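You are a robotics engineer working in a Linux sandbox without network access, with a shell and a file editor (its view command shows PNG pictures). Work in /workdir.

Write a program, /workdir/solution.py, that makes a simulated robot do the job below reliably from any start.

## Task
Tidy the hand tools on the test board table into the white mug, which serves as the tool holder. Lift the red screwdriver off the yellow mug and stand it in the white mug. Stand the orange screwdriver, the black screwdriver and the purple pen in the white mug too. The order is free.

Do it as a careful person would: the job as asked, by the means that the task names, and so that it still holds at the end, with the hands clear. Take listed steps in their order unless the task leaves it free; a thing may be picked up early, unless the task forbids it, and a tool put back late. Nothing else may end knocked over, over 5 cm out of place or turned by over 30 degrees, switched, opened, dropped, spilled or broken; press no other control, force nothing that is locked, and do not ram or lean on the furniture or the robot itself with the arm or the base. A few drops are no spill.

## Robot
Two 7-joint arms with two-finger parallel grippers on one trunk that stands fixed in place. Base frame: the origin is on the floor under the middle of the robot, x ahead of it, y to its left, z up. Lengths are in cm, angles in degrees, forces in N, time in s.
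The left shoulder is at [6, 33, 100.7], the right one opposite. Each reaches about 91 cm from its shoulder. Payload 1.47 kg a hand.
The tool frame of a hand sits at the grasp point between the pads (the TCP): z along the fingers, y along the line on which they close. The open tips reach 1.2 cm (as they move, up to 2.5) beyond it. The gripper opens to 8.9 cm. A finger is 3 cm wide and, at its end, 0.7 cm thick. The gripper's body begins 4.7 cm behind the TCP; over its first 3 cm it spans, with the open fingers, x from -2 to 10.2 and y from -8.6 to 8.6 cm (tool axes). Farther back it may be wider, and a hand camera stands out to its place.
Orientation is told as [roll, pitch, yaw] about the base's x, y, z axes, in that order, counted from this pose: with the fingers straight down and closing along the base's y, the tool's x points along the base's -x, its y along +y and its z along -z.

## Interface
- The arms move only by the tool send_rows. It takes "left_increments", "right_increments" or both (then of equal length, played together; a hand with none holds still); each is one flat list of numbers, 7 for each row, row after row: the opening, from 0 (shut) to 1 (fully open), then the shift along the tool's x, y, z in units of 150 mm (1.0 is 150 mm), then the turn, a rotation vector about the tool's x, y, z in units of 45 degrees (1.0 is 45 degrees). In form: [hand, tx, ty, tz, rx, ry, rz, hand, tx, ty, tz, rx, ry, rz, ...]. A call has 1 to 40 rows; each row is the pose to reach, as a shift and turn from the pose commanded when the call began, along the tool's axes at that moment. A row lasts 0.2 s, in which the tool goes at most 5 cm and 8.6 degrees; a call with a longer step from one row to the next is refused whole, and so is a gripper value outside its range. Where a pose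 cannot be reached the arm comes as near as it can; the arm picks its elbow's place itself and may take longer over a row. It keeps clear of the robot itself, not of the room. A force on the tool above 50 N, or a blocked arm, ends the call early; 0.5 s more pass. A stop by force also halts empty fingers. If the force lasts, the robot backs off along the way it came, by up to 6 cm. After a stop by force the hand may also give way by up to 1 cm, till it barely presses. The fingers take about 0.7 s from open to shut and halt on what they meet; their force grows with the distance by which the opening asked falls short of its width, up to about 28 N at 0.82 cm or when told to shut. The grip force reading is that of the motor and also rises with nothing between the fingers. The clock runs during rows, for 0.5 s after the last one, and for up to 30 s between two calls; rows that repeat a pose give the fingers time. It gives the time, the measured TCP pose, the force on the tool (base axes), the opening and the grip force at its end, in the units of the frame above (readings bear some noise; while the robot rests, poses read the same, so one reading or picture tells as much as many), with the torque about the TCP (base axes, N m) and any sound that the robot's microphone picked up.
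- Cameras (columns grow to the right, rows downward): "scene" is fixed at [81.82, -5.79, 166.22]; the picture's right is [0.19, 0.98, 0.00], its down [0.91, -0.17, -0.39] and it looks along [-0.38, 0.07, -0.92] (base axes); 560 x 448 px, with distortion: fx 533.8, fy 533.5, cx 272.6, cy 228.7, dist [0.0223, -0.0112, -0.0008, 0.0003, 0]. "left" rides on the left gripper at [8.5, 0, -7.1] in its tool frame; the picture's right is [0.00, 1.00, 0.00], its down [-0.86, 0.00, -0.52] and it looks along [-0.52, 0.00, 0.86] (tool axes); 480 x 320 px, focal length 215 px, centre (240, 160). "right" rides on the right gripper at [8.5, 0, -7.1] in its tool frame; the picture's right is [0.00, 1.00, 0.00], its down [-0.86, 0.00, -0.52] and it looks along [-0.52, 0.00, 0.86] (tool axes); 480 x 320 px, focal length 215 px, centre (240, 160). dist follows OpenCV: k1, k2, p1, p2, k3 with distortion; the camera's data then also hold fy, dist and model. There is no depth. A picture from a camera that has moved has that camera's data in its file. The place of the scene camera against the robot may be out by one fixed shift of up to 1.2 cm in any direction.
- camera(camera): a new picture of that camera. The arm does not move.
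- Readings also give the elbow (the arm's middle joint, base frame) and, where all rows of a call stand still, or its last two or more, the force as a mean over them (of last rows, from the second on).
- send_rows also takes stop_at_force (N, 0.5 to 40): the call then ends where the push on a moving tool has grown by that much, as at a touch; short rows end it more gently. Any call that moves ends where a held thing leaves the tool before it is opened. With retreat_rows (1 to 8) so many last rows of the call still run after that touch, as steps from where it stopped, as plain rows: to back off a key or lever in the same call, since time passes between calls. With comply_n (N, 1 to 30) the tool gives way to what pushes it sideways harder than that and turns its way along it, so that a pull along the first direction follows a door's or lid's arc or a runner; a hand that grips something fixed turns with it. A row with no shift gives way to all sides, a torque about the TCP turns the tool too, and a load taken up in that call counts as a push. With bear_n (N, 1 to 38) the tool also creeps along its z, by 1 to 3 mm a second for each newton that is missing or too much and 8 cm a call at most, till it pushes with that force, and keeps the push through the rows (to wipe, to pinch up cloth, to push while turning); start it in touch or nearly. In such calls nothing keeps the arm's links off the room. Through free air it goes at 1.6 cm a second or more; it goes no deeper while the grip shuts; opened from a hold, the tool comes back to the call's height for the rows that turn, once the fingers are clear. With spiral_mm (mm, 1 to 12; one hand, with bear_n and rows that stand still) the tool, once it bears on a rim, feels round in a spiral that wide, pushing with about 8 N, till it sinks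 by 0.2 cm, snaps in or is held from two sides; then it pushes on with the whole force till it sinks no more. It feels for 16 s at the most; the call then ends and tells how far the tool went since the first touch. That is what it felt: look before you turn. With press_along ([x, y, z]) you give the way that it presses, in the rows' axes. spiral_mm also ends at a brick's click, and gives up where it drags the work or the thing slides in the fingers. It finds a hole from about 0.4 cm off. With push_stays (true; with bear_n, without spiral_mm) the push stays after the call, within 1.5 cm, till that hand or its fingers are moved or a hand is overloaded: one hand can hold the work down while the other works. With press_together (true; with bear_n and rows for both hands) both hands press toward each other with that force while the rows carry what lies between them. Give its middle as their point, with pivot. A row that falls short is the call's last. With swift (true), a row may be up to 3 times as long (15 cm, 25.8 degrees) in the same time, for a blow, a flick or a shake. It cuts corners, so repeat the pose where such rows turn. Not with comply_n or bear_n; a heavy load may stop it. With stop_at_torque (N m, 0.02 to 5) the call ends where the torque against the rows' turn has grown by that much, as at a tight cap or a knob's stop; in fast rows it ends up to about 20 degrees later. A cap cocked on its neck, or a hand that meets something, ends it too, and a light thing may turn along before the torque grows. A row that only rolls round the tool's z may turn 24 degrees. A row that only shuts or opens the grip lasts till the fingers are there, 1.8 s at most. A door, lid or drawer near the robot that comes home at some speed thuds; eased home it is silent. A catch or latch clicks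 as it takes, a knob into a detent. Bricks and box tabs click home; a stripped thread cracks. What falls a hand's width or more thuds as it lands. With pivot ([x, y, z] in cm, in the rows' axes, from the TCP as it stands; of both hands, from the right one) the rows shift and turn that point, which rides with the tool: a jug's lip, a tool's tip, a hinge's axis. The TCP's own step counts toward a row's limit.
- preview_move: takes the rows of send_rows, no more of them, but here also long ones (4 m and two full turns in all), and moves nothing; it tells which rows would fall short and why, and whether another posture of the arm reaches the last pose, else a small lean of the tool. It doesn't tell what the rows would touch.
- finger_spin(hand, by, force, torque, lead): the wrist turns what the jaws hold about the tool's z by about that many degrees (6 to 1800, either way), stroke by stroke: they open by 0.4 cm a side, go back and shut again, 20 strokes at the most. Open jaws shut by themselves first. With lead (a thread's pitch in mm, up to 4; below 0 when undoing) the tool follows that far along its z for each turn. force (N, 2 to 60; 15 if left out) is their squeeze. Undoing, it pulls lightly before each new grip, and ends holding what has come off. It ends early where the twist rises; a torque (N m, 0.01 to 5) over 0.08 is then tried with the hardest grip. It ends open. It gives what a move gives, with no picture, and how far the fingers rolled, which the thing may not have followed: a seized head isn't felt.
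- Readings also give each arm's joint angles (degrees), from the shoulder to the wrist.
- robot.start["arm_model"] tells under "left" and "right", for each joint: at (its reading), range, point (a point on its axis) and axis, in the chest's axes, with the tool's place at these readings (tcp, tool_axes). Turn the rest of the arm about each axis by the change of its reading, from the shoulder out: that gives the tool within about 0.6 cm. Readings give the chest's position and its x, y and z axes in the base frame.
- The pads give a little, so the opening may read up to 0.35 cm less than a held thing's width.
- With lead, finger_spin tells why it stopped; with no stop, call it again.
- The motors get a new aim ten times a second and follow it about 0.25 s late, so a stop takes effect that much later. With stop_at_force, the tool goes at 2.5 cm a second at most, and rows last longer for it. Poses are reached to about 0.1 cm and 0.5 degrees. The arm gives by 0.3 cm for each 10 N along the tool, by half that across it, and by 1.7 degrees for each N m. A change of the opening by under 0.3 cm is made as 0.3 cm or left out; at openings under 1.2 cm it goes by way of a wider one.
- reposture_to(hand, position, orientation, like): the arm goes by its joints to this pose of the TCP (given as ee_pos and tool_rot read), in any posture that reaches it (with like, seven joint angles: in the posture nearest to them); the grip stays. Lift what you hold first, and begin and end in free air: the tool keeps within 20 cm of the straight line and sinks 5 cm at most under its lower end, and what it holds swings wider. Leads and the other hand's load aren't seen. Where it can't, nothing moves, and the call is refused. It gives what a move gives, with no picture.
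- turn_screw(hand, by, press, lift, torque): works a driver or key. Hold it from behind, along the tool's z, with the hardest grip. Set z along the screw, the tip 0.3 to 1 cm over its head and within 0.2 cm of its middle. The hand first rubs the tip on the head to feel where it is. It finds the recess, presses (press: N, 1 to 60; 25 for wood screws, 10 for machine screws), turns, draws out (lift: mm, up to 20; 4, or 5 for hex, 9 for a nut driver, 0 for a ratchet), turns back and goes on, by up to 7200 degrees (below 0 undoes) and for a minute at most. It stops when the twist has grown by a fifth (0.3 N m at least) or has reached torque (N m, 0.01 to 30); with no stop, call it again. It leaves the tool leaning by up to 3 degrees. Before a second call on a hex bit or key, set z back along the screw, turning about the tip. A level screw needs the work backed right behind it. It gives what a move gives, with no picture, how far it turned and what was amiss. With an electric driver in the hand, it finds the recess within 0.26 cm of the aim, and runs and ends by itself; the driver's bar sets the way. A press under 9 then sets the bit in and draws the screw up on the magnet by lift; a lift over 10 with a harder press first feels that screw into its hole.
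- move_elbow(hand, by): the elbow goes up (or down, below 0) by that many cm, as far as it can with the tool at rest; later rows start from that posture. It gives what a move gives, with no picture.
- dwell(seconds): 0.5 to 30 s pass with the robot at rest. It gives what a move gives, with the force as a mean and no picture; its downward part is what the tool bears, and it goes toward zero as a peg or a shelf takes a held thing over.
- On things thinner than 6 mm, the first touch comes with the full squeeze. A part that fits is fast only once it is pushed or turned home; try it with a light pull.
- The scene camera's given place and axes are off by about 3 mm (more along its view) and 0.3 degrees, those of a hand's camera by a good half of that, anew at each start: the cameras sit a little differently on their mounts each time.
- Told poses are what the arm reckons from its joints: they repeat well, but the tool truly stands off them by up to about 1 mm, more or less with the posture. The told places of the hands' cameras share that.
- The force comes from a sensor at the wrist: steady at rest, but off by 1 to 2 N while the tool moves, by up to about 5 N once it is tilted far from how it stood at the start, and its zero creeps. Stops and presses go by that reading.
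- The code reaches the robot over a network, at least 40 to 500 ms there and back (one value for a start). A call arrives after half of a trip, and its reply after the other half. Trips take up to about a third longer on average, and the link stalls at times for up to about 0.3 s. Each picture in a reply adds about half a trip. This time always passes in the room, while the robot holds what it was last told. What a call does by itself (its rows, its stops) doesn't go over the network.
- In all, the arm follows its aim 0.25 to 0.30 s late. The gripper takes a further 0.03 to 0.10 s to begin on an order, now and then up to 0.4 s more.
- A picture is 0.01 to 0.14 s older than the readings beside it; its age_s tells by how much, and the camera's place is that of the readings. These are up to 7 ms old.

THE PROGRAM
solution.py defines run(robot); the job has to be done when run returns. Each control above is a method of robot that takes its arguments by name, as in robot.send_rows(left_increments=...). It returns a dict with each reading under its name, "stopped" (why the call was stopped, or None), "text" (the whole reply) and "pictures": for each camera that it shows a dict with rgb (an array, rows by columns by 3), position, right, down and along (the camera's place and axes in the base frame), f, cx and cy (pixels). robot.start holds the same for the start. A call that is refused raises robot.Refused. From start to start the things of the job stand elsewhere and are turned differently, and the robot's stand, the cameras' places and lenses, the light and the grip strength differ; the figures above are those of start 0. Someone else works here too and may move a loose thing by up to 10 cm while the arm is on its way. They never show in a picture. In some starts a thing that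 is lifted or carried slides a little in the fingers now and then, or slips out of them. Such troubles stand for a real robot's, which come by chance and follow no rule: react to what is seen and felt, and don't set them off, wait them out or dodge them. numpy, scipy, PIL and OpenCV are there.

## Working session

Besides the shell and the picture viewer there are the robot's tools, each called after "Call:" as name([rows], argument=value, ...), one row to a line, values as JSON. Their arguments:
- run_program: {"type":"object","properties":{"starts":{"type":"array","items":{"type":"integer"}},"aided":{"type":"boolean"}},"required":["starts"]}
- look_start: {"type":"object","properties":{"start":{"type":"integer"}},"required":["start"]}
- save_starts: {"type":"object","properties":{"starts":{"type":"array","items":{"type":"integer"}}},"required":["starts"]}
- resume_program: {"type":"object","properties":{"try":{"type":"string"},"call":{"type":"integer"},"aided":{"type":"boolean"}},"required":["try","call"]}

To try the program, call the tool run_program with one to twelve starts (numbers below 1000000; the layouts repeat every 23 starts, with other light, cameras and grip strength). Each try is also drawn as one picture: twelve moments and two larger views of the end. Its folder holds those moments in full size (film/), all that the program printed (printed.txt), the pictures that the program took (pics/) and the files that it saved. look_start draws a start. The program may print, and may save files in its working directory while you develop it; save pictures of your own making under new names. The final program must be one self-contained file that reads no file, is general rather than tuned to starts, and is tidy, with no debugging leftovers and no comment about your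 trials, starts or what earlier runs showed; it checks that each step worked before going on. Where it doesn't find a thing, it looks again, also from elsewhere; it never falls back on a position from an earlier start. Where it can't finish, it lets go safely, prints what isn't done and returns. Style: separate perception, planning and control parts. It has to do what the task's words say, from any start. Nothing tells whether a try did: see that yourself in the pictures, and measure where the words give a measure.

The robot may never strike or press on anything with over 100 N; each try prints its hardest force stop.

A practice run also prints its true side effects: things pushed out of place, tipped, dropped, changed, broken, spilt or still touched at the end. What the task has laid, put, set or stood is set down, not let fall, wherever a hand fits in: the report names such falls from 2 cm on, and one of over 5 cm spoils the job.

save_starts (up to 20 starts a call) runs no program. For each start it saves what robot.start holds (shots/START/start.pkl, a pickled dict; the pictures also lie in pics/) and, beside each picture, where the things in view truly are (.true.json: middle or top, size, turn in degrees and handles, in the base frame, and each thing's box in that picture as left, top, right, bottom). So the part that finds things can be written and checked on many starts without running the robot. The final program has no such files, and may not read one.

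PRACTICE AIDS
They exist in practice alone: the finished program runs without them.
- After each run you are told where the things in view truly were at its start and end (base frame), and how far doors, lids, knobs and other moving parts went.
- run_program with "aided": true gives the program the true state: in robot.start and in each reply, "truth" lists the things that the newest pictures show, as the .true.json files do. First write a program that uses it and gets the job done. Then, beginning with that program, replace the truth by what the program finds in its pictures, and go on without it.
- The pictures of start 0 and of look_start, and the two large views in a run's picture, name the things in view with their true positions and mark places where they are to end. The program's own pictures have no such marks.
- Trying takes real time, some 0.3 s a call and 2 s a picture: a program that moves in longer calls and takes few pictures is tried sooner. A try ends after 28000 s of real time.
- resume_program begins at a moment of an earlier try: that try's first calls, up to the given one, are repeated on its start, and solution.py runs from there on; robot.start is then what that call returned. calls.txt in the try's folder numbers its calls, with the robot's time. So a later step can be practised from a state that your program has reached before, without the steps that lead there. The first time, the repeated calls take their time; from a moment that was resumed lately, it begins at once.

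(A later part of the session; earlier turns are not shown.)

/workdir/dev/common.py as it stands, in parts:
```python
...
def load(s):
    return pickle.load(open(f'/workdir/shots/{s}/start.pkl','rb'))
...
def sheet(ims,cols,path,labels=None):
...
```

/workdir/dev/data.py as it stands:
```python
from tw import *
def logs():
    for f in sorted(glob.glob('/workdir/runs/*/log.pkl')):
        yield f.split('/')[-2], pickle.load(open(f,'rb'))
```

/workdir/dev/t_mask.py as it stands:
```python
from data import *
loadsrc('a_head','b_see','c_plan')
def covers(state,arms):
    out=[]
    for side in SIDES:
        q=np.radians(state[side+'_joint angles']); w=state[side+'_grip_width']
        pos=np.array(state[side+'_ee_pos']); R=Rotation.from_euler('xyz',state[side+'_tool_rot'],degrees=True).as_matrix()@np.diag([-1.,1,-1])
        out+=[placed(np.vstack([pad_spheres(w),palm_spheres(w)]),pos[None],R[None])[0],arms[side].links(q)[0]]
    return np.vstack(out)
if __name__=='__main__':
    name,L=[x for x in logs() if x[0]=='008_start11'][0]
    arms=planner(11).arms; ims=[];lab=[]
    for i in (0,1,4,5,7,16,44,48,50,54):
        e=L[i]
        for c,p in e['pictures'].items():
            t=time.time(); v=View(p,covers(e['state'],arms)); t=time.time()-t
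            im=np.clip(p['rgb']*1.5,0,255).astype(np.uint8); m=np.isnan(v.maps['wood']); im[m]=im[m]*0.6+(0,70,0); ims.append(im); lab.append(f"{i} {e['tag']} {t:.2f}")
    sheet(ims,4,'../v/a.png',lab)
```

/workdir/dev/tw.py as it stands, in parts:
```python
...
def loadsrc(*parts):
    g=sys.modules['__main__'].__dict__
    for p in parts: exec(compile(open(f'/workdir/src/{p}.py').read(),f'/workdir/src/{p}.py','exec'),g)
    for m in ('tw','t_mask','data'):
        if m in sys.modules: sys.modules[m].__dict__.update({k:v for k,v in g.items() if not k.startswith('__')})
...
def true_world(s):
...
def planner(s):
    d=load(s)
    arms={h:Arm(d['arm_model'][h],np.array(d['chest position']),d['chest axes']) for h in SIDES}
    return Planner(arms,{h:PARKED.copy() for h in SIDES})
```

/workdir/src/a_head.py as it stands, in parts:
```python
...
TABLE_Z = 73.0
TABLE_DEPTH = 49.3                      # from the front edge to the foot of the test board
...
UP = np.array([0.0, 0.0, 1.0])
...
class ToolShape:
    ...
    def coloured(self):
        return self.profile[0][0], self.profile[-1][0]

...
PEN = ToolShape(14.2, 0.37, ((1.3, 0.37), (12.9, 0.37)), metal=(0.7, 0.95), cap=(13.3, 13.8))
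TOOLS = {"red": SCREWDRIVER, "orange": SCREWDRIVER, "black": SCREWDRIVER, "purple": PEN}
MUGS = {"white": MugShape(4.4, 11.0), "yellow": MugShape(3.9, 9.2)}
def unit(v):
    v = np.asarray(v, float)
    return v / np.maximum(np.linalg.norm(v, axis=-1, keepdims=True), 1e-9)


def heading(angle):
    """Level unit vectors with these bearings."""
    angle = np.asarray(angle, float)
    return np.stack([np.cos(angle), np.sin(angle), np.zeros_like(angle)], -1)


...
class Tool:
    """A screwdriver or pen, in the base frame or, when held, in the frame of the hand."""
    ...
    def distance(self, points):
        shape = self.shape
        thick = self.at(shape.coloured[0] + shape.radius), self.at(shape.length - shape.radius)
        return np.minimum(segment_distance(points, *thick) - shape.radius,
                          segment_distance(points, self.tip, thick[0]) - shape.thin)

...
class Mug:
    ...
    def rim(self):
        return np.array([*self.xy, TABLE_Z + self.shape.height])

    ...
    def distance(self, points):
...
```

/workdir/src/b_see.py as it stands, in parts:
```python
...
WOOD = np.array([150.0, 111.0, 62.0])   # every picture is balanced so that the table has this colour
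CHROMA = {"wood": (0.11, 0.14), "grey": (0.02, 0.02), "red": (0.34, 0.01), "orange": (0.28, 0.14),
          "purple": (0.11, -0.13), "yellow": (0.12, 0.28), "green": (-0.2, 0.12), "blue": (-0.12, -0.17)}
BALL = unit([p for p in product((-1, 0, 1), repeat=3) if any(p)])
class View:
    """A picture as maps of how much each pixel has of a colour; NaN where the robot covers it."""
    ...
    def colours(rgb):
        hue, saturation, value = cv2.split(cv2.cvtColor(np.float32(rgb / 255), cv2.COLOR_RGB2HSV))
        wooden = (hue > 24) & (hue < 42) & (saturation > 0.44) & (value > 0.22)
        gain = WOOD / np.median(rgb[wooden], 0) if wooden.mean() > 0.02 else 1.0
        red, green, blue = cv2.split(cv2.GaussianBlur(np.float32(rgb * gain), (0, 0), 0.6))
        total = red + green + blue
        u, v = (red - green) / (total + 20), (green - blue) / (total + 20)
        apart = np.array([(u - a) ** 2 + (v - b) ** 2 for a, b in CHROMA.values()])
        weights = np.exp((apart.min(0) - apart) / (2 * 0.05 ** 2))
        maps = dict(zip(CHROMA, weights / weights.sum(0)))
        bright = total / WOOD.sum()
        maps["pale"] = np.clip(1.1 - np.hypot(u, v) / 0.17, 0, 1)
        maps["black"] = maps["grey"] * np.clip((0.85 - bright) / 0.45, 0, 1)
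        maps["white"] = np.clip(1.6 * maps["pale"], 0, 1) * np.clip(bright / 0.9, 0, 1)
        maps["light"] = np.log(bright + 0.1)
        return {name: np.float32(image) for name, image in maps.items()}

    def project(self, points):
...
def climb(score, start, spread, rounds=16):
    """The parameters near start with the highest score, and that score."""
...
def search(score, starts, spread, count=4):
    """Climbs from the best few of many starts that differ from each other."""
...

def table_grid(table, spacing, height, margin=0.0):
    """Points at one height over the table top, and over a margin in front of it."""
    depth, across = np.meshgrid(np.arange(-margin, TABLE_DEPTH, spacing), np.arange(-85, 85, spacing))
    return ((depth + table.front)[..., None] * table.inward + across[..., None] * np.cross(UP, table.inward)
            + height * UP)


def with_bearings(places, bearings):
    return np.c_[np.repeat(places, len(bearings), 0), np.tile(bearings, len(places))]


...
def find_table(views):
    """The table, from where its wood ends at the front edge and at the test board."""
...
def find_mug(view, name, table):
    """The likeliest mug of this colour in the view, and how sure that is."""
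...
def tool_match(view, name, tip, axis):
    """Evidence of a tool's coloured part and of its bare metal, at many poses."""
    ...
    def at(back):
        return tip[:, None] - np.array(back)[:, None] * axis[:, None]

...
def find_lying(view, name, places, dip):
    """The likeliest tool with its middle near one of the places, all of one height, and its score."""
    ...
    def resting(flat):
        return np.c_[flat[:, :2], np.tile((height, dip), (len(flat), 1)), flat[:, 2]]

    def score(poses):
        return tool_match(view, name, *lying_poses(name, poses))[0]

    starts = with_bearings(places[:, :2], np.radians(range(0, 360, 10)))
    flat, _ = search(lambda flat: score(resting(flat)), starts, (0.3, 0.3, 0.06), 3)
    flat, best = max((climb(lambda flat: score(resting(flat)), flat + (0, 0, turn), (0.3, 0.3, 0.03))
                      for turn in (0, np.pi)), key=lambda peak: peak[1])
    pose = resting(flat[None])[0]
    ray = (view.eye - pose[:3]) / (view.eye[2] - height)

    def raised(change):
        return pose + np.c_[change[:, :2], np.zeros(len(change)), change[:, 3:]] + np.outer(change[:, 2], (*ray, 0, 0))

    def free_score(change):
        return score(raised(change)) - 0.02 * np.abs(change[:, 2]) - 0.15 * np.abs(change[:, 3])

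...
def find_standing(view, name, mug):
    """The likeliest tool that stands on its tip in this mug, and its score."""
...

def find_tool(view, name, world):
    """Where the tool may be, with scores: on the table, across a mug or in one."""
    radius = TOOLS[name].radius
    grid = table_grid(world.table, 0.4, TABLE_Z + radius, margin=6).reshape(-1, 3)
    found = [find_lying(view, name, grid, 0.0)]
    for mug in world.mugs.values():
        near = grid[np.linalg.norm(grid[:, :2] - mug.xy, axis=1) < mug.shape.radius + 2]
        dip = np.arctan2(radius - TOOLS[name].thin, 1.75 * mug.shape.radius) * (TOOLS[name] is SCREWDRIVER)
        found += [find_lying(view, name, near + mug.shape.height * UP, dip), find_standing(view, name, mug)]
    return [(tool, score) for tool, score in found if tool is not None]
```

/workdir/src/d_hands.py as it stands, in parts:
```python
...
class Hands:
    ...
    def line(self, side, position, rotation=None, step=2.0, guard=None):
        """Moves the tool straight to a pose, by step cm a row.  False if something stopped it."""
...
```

View /workdir/v/a.png

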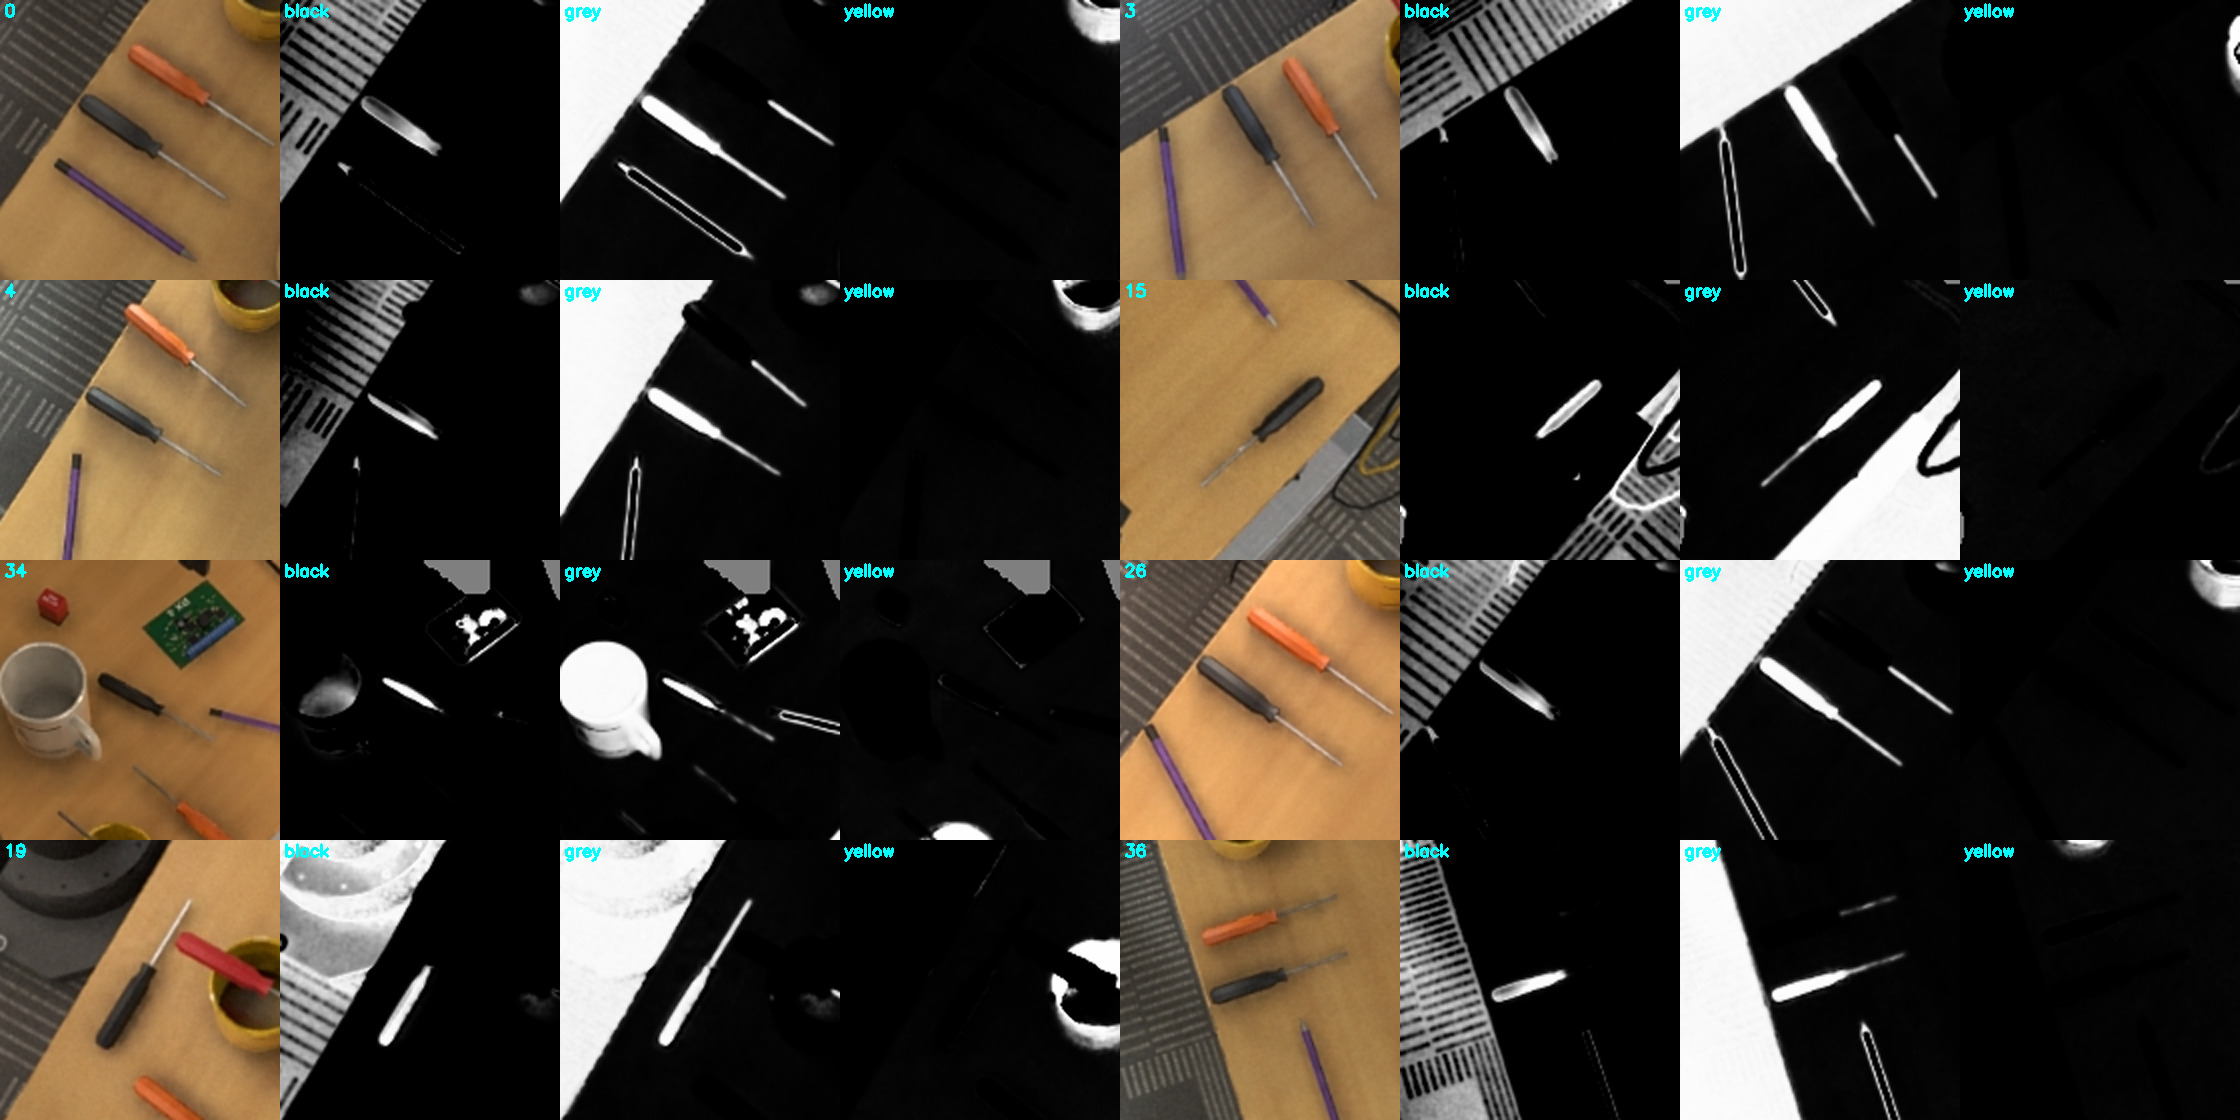

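```bash
cd /workdir; python - <<'E'
b=open('src/b_see.py').read()
old=b[b.index("        bright = total / WOOD.sum()"):b.index("        return {name: np.float32(image)")]
new='''        lit = [cv2.blur(cv2.blur(image, (51, 51)), (51, 51)) for image in (maps["wood"] * total, maps["wood"])]
        level = (lit[0] + 0.05 * WOOD.sum()) / (lit[1] + 0.05)
        tint = np.hypot(u, v) / np.hypot(*CHROMA["wood"])
        maps["light"] = np.log(total / level + 0.1)
        maps["pale"] = np.clip(1.1 - 1.05 * tint, 0, 1)
        maps["white"] = np.clip(1.6 * maps["pale"], 0, 1) * np.clip(total / level / 0.9, 0, 1)
        maps["black"] = (np.clip((0.68 - tint * np.sqrt(total / level)) / 0.3, 0, 1)
                         * np.clip(0.45 - 0.75 * maps["light"], 0, 1))
'''
b=b.replace(old,new).replace('"yellow": (0.12, 0.28)','"yellow": (0.13, 0.25)')
old=b[b.index("def find_tool(view"):]
new='''def hidden(view, world, points):
    """Which points lie in or behind a mug or the panel."""
    rays = points + np.linspace(0, 30, 31).reshape(-1, *[1] * points.ndim) * unit(view.eye - points)
    inside = [(np.linalg.norm(rays[..., :2] - mug.xy, axis=-1) < mug.shape.radius) & (rays[..., 2] < mug.rim[2])
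              for mug in world.mugs.values()]
    return np.any([world.panel.distance(rays) < 0.5, *inside], (0, 1))


def find_tool(view, name, world):
    """Where the tool may be, with scores: on the table, across a mug or in one."""
    shape = TOOLS[name]
    grid = table_grid(world.table, 0.4, TABLE_Z + shape.radius, margin=6).reshape(-1, 3)
    found = [find_lying(view, name, grid, 0.0)]
    for mug in world.mugs.values():
        near = grid[np.linalg.norm(grid[:, :2] - mug.xy, axis=1) < mug.shape.radius + 1]
        dip = 0.0 if shape is PEN else np.arctan2(shape.radius - shape.thin, 1.75 * mug.shape.radius)
        found.append(find_lying(view, name, near + mug.shape.height * UP, dip))
    found = [(tool, score * (1 - hidden(view, world, tool.at(np.linspace(*shape.coloured, 8))).mean()))
             for tool, score in found if tool is not None]
    return found + [find_standing(view, name, mug) for mug in world.mugs.values()]
'''
b=b.replace(old,new)
open('src/b_see.py','w').write(b)
E
cd dev; python t_see.py 2>&1 | cut -c 1-170
```

```text
 0 T -0.3  9.6 P  0.7  -0 0.60 w  0.6    1 0.60 y  0.5    1 0.43 |r  0.6 0.77/0.50 |o  0.6 0.73/0.17 |b  0.5 0.59/0.34 |p  0.8 0.90/0.12 0.7 1.6 0.2 2.9
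 2 T  0.2  8.2 P  0.4   0 0.59 w  0.2    3 0.58 y  0.1   -2 0.42 |r  0.2 0.84/0.55 |o  0.1 0.80/0.43 |b  0.2 0.77/0.24 |p  0.2 0.89/0.11 0.6 2.2 0.1 2.6
 3 T -1.0  9.4 P  0.2  -1 0.79 w  0.1   -1 0.63 y  0.2    1 0.39 |r  0.2 0.73/0.55 |o  0.2 0.74/0.21 |b  0.1 0.60/0.57 |p  0.3 0.87/0.09 0.6 1.8 0.2 2.6
 4 T -0.6  9.3 P  0.3  -1 0.72 w  0.2 None 0.59 y  0.2    1 0.37 |r  0.3 0.65/0.52 |o  0.6 0.54/0.29 |b  0.3 0.52/0.40 |p  0.2 0.85/0.13 0.6 1.8 0.2 2.9
 6 T  1.5  9.7 P  0.6  -2 0.69 w  0.3 None 0.56 y  0.2    1 0.41 |r  0.3 0.76/0.46 |o  0.3 0.71/0.16 |b  0.3 0.68/0.53 |p  0.4 0.93/0.17 0.6 1.7 0.2 3.1
 8 T -1.0 10.4 P  0.9   2 0.70 w  0.8    2 0.59 y  1.3    1 0.40 |r  1.2 0.77/0.51 |o  1.1 0.82/0.44 |b  0.9 0.69/0.28 |p  2.5 0.34/0.08 0.6 1.7 0.2 2.9
 9 T -0.3  9.2 P  0.4  -0 0.48 w  0.8 None 0.60 y  0.7    1 0.41 |r  0.7 0.73/0.47 |o  0.7 0.79/0.31 |b  0.7 0.68/0.22 |p  0.8 0.97/0.07 0.6 1.5 0.1 2.7
10 T -0.5  9.9 P  0.7  -2 0.70 w  0.5 None 0.52 y  0.6    5 0.38 |r  0.9 0.72/0.42 |o  0.7 0.74/0.17 |b  0.7 0.70/0.35 |p  0.7 0.88/0.15 0.6 1.7 0.1 2.8
11 T  0.4  9.3 P  0.4  -2 0.72 w  1.3   -4 0.61 y  1.1   -2 0.41 |r  1.1 0.78/0.53 |o  1.3 0.72/0.30 |b  1.3 0.75/0.52 |p  1.4 0.90/0.13 0.7 2.1 0.1 3.0
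12 T -0.1  8.9 P  0.3   1 0.63 w  0.1   -2 0.60 y  0.1   -2 0.38 |r  0.2 0.84/0.54 |o  0.3 0.83/0.45 |b  0.1 0.65/0.39 |p  0.1 0.71/0.18 0.6 1.6 0.1 2.8
13 T -0.8  9.2 P  0.6   2 0.60 w  0.6    1 0.59 y  0.5    1 0.42 |r  0.6 0.69/0.47 |o  0.6 0.72/0.44 |b  0.6 0.59/0.24 |p 15.0 0.79/0.07 0.6 1.8 0.2 2.8
14 T  0.4 10.2 P  1.1   5 0.77 w  1.3   -2 0.55 y  1.6    1 0.35 |r  1.7 0.71/0.52 |o  1.5 0.74/0.49 |b  1.4 0.70/0.53 |p  1.5 0.91/0.15 0.6 1.8 0.2 3.0
15 T -0.1 17.8 P  0.8 -12 0.47 w  0.8    0 0.43 y  1.0 None 0.24 |r  0.8 0.34/0.11 |o  0.9 0.73/0.28 |b  1.0 0.68/0.17 |p  0.9 0.85/0.04 0.6 2.0 0.2 2.4
16 T  0.3  9.3 P  0.2  -1 0.62 w  0.4    0 0.52 y  0.8    2 0.44 |r  0.5 0.82/0.39 |o  0.5 0.82/0.35 |b  0.5 0.63/0.44 |p  0.5 0.93/0.16 0.6 2.2 0.1 2.7
17 T -0.0  9.3 P  0.9  -0 0.49 w  1.5   -1 0.51 y  1.6 None 0.35 |r  1.3 0.74/0.47 |o  1.2 0.62/0.19 |b  1.2 0.64/0.21 |p  1.2 0.85/0.05 0.6 2.4 0.2 2.3
18 T -0.4  9.6 P  0.2  -3 0.74 w  0.4    1 0.57 y  0.1    1 0.43 |r  0.3 0.79/0.45 |o  0.6 0.77/0.23 |b  0.5 0.70/0.22 |p 14.5 0.87/0.06 0.7 1.7 0.2 2.5
19 T  1.5 13.6 P  0.4   4 0.68 w  0.5   -3 0.63 y  0.3    2 0.42 |r  0.5 0.78/0.50 |o  0.6 0.82/0.24 |b  0.6 0.70/0.38 |p  0.7 0.92/0.08 0.6 2.1 0.2 3.5
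21 T  1.0  9.5 P  0.3  -1 0.83 w  0.8   -2 0.57 y  0.8 None 0.44 |r  1.0 0.85/0.77 |o  0.9 0.83/0.50 |b  0.9 0.72/0.25 |p  1.0 0.88/0.12 0.6 2.2 0.2 3.0
22 T  0.1 11.6 P  1.0   0 0.53 w  1.7   -1 0.50 y  1.4   -2 0.37 |r  1.3 0.85/0.57 |o  1.7 0.80/0.47 |b  1.6 0.62/0.27 |p  1.6 0.94/0.17 0.7 1.5 0.1 2.6
23 T  0.0  8.7 P  1.2  -2 0.52 w  1.5    1 0.57 y  1.6    1 0.43 |r  1.3 0.81/0.42 |o  1.3 0.79/0.20 |b  1.3 0.75/0.33 |p  1.1 0.92/0.09 0.7 1.6 0.2 3.2
25 T -0.4  8.7 P  0.5   0 0.77 w  0.8   -1 0.57 y  0.6 None 0.36 |r  0.7 0.81/0.68 |o  0.8 0.84/0.22 |b  0.6 0.73/0.46 |p  0.8 0.83/0.14 0.6 2.0 0.2 3.1
26 T -0.9 10.0 P  0.8   1 0.66 w  0.6   -5 0.61 y  0.4    1 0.41 |r  0.7 0.72/0.48 |o  0.8 0.63/0.31 |b  0.6 0.54/0.42 |p  0.7 0.89/0.12 0.6 1.8 0.2 2.8
27 T -0.1  9.3 P  0.4  -1 0.83 w  1.2   -1 0.55 y  1.1    1 0.41 |r  1.1 0.76/0.56 |o  1.1 0.68/0.42 |b  0.8 0.62/0.44 |p  0.9 0.83/0.19 0.6 1.6 0.2 2.7
29 T  0.2 10.0 P  0.8  -4 0.53 w  0.5    1 0.59 y  0.4 None 0.35 |r  0.6 0.72/0.47 |o  0.6 0.72/0.15 |b  0.5 0.67/0.16 |p  0.6 0.85/0.05 0.6 2.3 0.3 3.8
31 T -1.7  9.6 P  0.4  -1 0.68 w  0.7 None 0.52 y  0.7    1 0.43 |r  0.7 0.69/0.44 |o  0.6 0.75/0.17 |b  0.8 0.65/0.49 |p  0.5 0.82/0.16 0.7 1.7 0.1 2.6
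32 T -0.1  9.6 P  0.2  -4 0.50 w  0.5 None 0.54 y  0.5    1 0.41 |r  0.6 0.74/0.47 |o  0.5 0.80/0.17 |b  0.6 0.69/0.55 |p  0.6 0.95/0.11 0.6 2.2 0.3 3.2
33 T -0.4  9.0 P  0.2   4 0.74 w  0.5    1 0.63 y  0.7    1 0.46 |r  0.4 0.72/0.48 |o  0.6 0.72/0.54 |b  0.6 0.57/0.28 |p 15.3 0.37/0.17 0.7 2.3 0.2 3.3
34 T  0.2  9.1 P  0.5  -2 0.59 w  0.6 None 0.52 y  0.5 None 0.33 |r  0.5 0.67/0.47 |o  0.6 0.69/0.30 |b  0.7 0.53/0.17 |p  0.4 0.75/0.03 0.7 2.5 0.2 3.1
35 T  0.0  8.4 P  0.1  -2 0.84 w  0.4   -2 0.55 y  0.4    2 0.41 |r  0.4 0.77/0.69 |o  0.5 0.85/0.58 |b  0.3 0.66/0.45 |p  0.5 0.63/0.17 0.7 1.8 0.2 3.0
36 T -1.0  9.1 P  0.1  -1 0.74 w  0.9    1 0.53 y  0.7    1 0.36 |r  0.5 0.64/0.44 |o  0.6 0.65/0.23 |b  0.4 0.60/0.45 |p  0.6 0.85/0.17 0.6 1.7 0.2 2.8
37 T  0.1 10.1 P  0.6   4 0.73 w  0.7    2 0.58 y  0.7    1 0.39 |r  0.8 0.69/0.49 |o  0.8 0.63/0.30 |b  0.8 0.57/0.39 |p  0.7 0.89/0.18 0.6 1.8 0.2 2.8
38 T  0.9 17.5 P  0.8  -0 0.55 w  1.0    0 0.40 y  0.6 None 0.29 |r  0.8 0.66/0.42 |o  0.9 0.68/0.28 |b  0.7 0.62/0.22 |p  1.0 0.82/0.06 0.6 1.9 0.2 2.3
39 T  0.4  9.4 P  0.5   1 0.82 w  0.6    0 0.68 y  0.6    2 0.42 |r  0.8 0.78/0.54 |o  0.8 0.53/0.20 |b  0.9 0.60/0.52 |p  0.8 0.91/0.12 0.6 2.2 0.1 2.9
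```

```bash
cd /workdir; python - <<'E'
b=open('src/b_see.py').read()
old=b[b.index("    flat, best = max((climb("):b.index("    pose = resting(flat[None])[0]")]
new='''    slid = flat[:2] + np.arange(-6, 6.1, 0.3)[:, None] * heading(flat[2])[:2]
    starts = with_bearings(slid, flat[2] + np.array([0, np.pi]))
    flat, best = search(lambda flat: score(resting(flat)), starts, (0.15, 0.15, 0.02), 2)
'''
b=b.replace(old,new)
b=b.replace("table_grid(world.table, 0.4, TABLE_Z + shape.radius, margin=6)","table_grid(world.table, 0.4, TABLE_Z + shape.radius)")
b=b.replace("def table_grid(table, spacing, height, margin=0.0):\n    \"\"\"Points at one height over the table top, and over a margin in front of it.\"\"\"","def table_grid(table, spacing, height):\n    \"\"\"Points at one height over the table top.\"\"\"").replace("np.arange(-margin, TABLE_DEPTH, spacing)","np.arange(-1, TABLE_DEPTH, spacing)")
open('src/b_see.py','w').write(b)
E
cd dev; cat > t_logs.py <<'E'
from t_mask import *
loadsrc('a_head','b_see','c_plan')
import warnings; warnings.simplefilter('error',RuntimeWarning)
from multiprocessing import Pool
def one(a):
    name,L=a; s=int(name.split('start')[1]); w=true_world(s); arms=planner(s).arms; out=[]
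    V=[View(p,covers(L[0]['state'],arms)) for p in L[0]['pictures'].values()]
    w.table=find_table(V)
    for i,e in enumerate(L):
        tag=e['tag'].split()[0]
        if tag not in('hover','near','mug','end','parked','left'): continue
        for c,p in e['pictures'].items():
            v=View(p,covers(e['state'],arms)); T=e['truth'] or []
            r=dict(run=name,i=i,tag=e['tag'],cam=c,tools={},mugs={},truth=T,eye=v.eye)
            for n in TOOLS: r['tools'][n]=[(t.tip,t.axis,sc,tool_match(v,n,t.tip[None],t.axis[None])[1][0]) for t,sc in find_tool(v,n,w)]
            for n in MUGS:
                m,sc=find_mug(v,n,w.table); r['mugs'][n]=m and (m.xy,m.handle,sc,w.mugs[n].xy,w.mugs[n].handle)
            out.append(r)
    return out
if __name__=='__main__':
    cv2.setNumThreads(1)
    with Pool(2) as P: R=sum(P.map(one,[x for x in logs() if x[0][:3] in('007','008')]),[])
    pickle.dump(R,open('/tmp/R.pkl','wb'))
E
cat > t_stat.py <<'E'
from t_mask import *
loadsrc('a_head','b_see','c_plan')
np.set_printoptions(precision=2,suppress=True,linewidth=190)
R=pickle.load(open('/tmp/R.pkl','rb'))
fp={n:[] for n in TOOLS}; tp={}; mf={n:[] for n in MUGS}; mt=[]
for r in R:
    for n,f in r['tools'].items():
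        rods=[t for t in r['truth'] if t['name']==('pen' if n=='purple' else 'terminal screwdriver')]
        for tip,ax,sc,seen in f:
            t=Tool(n,tip,ax); ray=unit(t.at(7.3)-r['eye'])
            d=min([np.linalg.norm(np.cross(np.array(x['centre'])-r['eye'],ray)) for x in rods],default=99)
            if d>3: fp[n].append((round(sc,2),r['run'][4:],r['i'],r['cam'][0],round(t.at(10)[2])))
        if r['tag'].split()[0] in('hover','near') and r['tag'].split()[1]==n and rods:
            tip,ax,sc,seen=max(f,key=lambda x:x[2]); t=Tool(n,tip,ax)
            x=min(rods,key=lambda x:np.linalg.norm(x['centre']-t.at(7.3))); e=t.at(t.shape.length/2)-x['centre']
            tp.setdefault(r['tag'].split()[0],[]).append((sc,seen,e@ax,e@np.cross(UP,ax),e[2],np.degrees(np.arcsin(-ax[2])),(np.degrees(np.arctan2(ax[1],ax[0]))-x['yaw']+180)%360-180,r['run'][4:],r['i'],n))
    for n,m in r['mugs'].items():
        if m is None: continue
        d=np.linalg.norm(m[0]-m[3])
        if d>1.8: mf[n].append((round(m[2],2),round(d),r['run'][4:],r['i']))
        elif r['tag'].startswith('mug') and n=='white': mt.append((m[2],d,99 if m[1] is None else (np.degrees(m[1]-m[4])+180)%360-180))
for n in fp: print(n,[(float(a[0]),*a[1:]) for a in sorted(fp[n],reverse=True)[:8]])
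for n in mf: print(n,[(float(a[0]),*a[1:]) for a in sorted(mf[n],reverse=True)[:8]])
print(np.array(mt).T)
for k,v in tp.items():
    A=np.array([a[:7] for a in v]); print(k,len(v),'\n',np.percentile(A,[0,10,50,90,100],axis=0))
    for a in v:
        if a[0]<0.55 or np.abs(a[2:5]).max()>0.45 or abs(a[6])>3: print('  ',np.array(a[:7]),a[7:])
E
time python t_logs.py; python t_stat.py
```

```text
red [(0.62, 'start9', 57, 'r', 85), (0.61, 'start2', 34, 'r', 85), (0.61, 'start2', 24, 'r', 85), (0.59, 'start2', 29, 'r', 85), (0.58, 'start9', 15, 'l', 85), (0.57, 'start9', 58, 'l', 85), (0.5, 'start13', 44, 'l', 85), (0.42, 'start0', 13, 'l', 85)]
orange [(0.61, 'start15', 45, 's', 85), (0.6, 'start9', 39, 'l', 85), (0.6, 'start9', 34, 'l', 84), (0.59, 'start9', 44, 'l', 85), (0.56, 'start13', 54, 's', 85), (0.5, 'start11', 23, 'r', 74), (0.45, 'start9', 49, 'r', 85), (0.44, 'start15', 44, 'r', 84)]
black [(0.59, 'start9', 59, 'l', 74), (0.56, 'start15', 45, 's', 74), (0.41, 'start15', 14, 'l', 74), (0.39, 'start2', 59, 's', 83), (0.39, 'start2', 48, 'r', 85), (0.39, 'start0', 44, 'r', 85), (0.37, 'start9', 13, 'l', 74), (0.37, 'start22', 45, 's', 84)]
purple [(0.42, 'start9', 67, 'l', 84), (0.37, 'start11', 57, 'r', 84), (0.34, 'start2', 58, 'r', 84), (0.22, 'start0', 6, 'l', 84), (0.21, 'start22', 4, 'r', 83), (0.21, 'start2', 24, 'r', 82), (0.21, 'start0', 5, 'l', 84), (0.2, 'start11', 39, 'r', 73)]
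white [(0.20999999344348907, 33, 'start9', 66), (0.17000000178813934, 25, 'start9', 2), (0.1599999964237213, 49, 'start9', 23), (0.1599999964237213, 21, 'start2', 5), (0.1599999964237213, 8, 'start0', 35), (0.15000000596046448, 56, 'start11', 2), (0.15000000596046448, 54, 'start2', 2), (0.15000000596046448, 50, 'start11', 47)]
yellow [(0.10000000149011612, 31, 'start13', 13), (0.10000000149011612, 5, 'start15', 4), (0.07999999821186066, 35, 'start22', 33), (0.07999999821186066, 8, 'start22', 36), (0.07000000029802322, 7, 'start9', 26), (0.05999999865889549, 5, 'start13', 26), (0.05999999865889549, 5, 'start0', 26), (0.05999999865889549, 4, 'start11', 14)]
[[ 0.67  0.58  0.6   0.44  0.48  0.65  0.58  0.63  0.65  0.55  0.49  0.45  0.43  0.76  0.69  0.51  0.47  0.44  0.74  0.63  0.58  0.59  0.7   0.66  0.56  0.45  0.46  0.67  0.57  0.5   0.5 ]
 [ 0.07  0.08  0.32  0.26  0.43  0.26  0.2   0.31  0.16  0.25  0.18  0.22  0.33  0.17  0.1   0.23  0.12  0.11  0.14  0.16  0.16  0.1   0.18  0.2   0.21  0.22  0.22  0.13  0.13  0.25  0.31]
 [ 1.    1.   -3.   -3.   -3.    0.    0.    0.    1.    1.    1.    1.   -3.    0.    0.    0.    0.    0.   -1.   99.    3.   -1.   -1.   -1.   -5.   -5.   -5.    1.    1.    1.    1.  ]]
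hover 39 
 [[  0.51   0.55  -0.52  -0.23  -2.7  -11.49  -0.85]
 [  0.61   0.79  -0.31  -0.2   -0.03  -0.    -0.57]
 [  0.85   1.    -0.08   0.06   0.     0.    -0.02]
 [  0.96   1.     0.1    0.28   0.1    6.02   0.38]
 [  0.98   1.     1.7    0.34   0.68  58.59   0.59]]
   [  0.61   0.79  -0.52  -0.2    0.68 -11.49   0.05] ('start11', 15, 'orange')
   [ 0.53  0.61 -0.26 -0.21  0.1  -0.    0.41] ('start11', 24, 'orange')
   [ 0.51  0.55  0.01 -0.22  0.1  -0.   -0.23] ('start11', 29, 'orange')
   [ 0.53  0.61 -0.24 -0.17  0.1  -0.    0.07] ('start11', 34, 'orange')
   [ 0.82  1.    1.7  -0.02 -2.7  58.59 -0.85] ('start2', 5, 'red')
   [ 0.88  1.   -0.2   0.09 -1.09 -0.01  0.03] ('start9', 25, 'black')
near 39 
 [[ 0.62  0.68 -0.53 -0.22 -2.67 -2.23 -1.23]
 [ 0.71  0.83 -0.26 -0.13 -0.8  -0.   -0.51]
 [ 0.89  1.   -0.06  0.02  0.    0.   -0.07]
 [ 0.98  1.    0.1   0.26  0.1   6.02  0.44]
 [ 1.    1.    1.74  0.3   0.1  59.83  0.61]]
   [ 0.74  1.    1.74 -0.12 -2.62 59.83 -1.23] ('start11', 6, 'red')
   [ 0.84  1.    0.48  0.25 -0.89 -2.23 -0.31] ('start11', 40, 'black')
   [ 0.82  1.    1.73 -0.02 -2.67 58.98 -0.84] ('start2', 6, 'red')
   [ 0.85  0.97 -0.53 -0.02 -1.38  3.1  -0.24] ('start2', 40, 'black')
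   [ 0.91  1.   -0.46  0.1  -0.78  0.    0.2 ] ('start9', 26, 'black')
real	3m5.637s
user	4m48.051s
sys	0m1.349s
```

```bash
cd /workdir/dev; cat > t_show.py <<'E'
from t_mask import *
loadsrc('a_head','b_see','c_plan')
R=pickle.load(open('/tmp/R.pkl','rb')); Ls=dict(logs())
COL=dict(red=(255,0,0),orange=(255,160,0),black=(0,255,255),purple=(255,0,255))
def draw(r,zoom=None,k=1):
    e=Ls[r['run']][r['i']]; p=e['pictures'][r['cam']]; v=View(p,[]); z=3 if zoom else 1
    im=cv2.resize(p['rgb'],None,fx=z,fy=z,interpolation=cv2.INTER_CUBIC); txt=[]
    for n,f in r['tools'].items():
        f=sorted(f,key=lambda x:-x[2]); tip,ax,sc,seen=f[0]
        st=max(x[2] for x in f if abs(x[1][2])>0.7)
        if sc<0.2: continue
        t=Tool(n,tip,ax); px=np.nan_to_num((v.project(t.at(np.array([0,t.shape.coloured[0],t.shape.length])))+.5)*z).astype(int)
        cv2.line(im,tuple(px[0]),tuple(px[2]),COL[n],1); cv2.circle(im,tuple(px[1]),3,COL[n],1); txt.append(f"{n[0]}{sc*100:.0f}"+('' if st==sc else f'/{st*100:.0f}'))
    if zoom:
        c=(v.project(np.array([*r['mugs']['white'][0],84]))*z).astype(int); im=np.pad(im,((200,200),(200,200),(0,0)))[c[1]+10:c[1]+390,c[0]+10:c[0]+390]
    im=np.ascontiguousarray(im); cv2.putText(im,' '.join(txt),(4,36),0,0.55,(255,255,255),2)
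    return im
if __name__=='__main__':
    S=[r for r in R if (r['tag'] in('mug black','mug purple') and r['mugs']['white'])]
    ims=[draw(r,True) for r in S]; lab=[r['run'][4:]+' '+str(r['i']) for r in S]
    for a in(('start9',59),('start15',45),('start15',14)):
        r=[r for r in R if r['run'].endswith(a[0]) and r['i']==a[1]][0]; ims.append(cv2.resize(draw(r),(420,336))); lab.append(a)
    sheet(ims,5,'../v/a.png',lab)
E
python t_show.py
```

```text
(no output)
```

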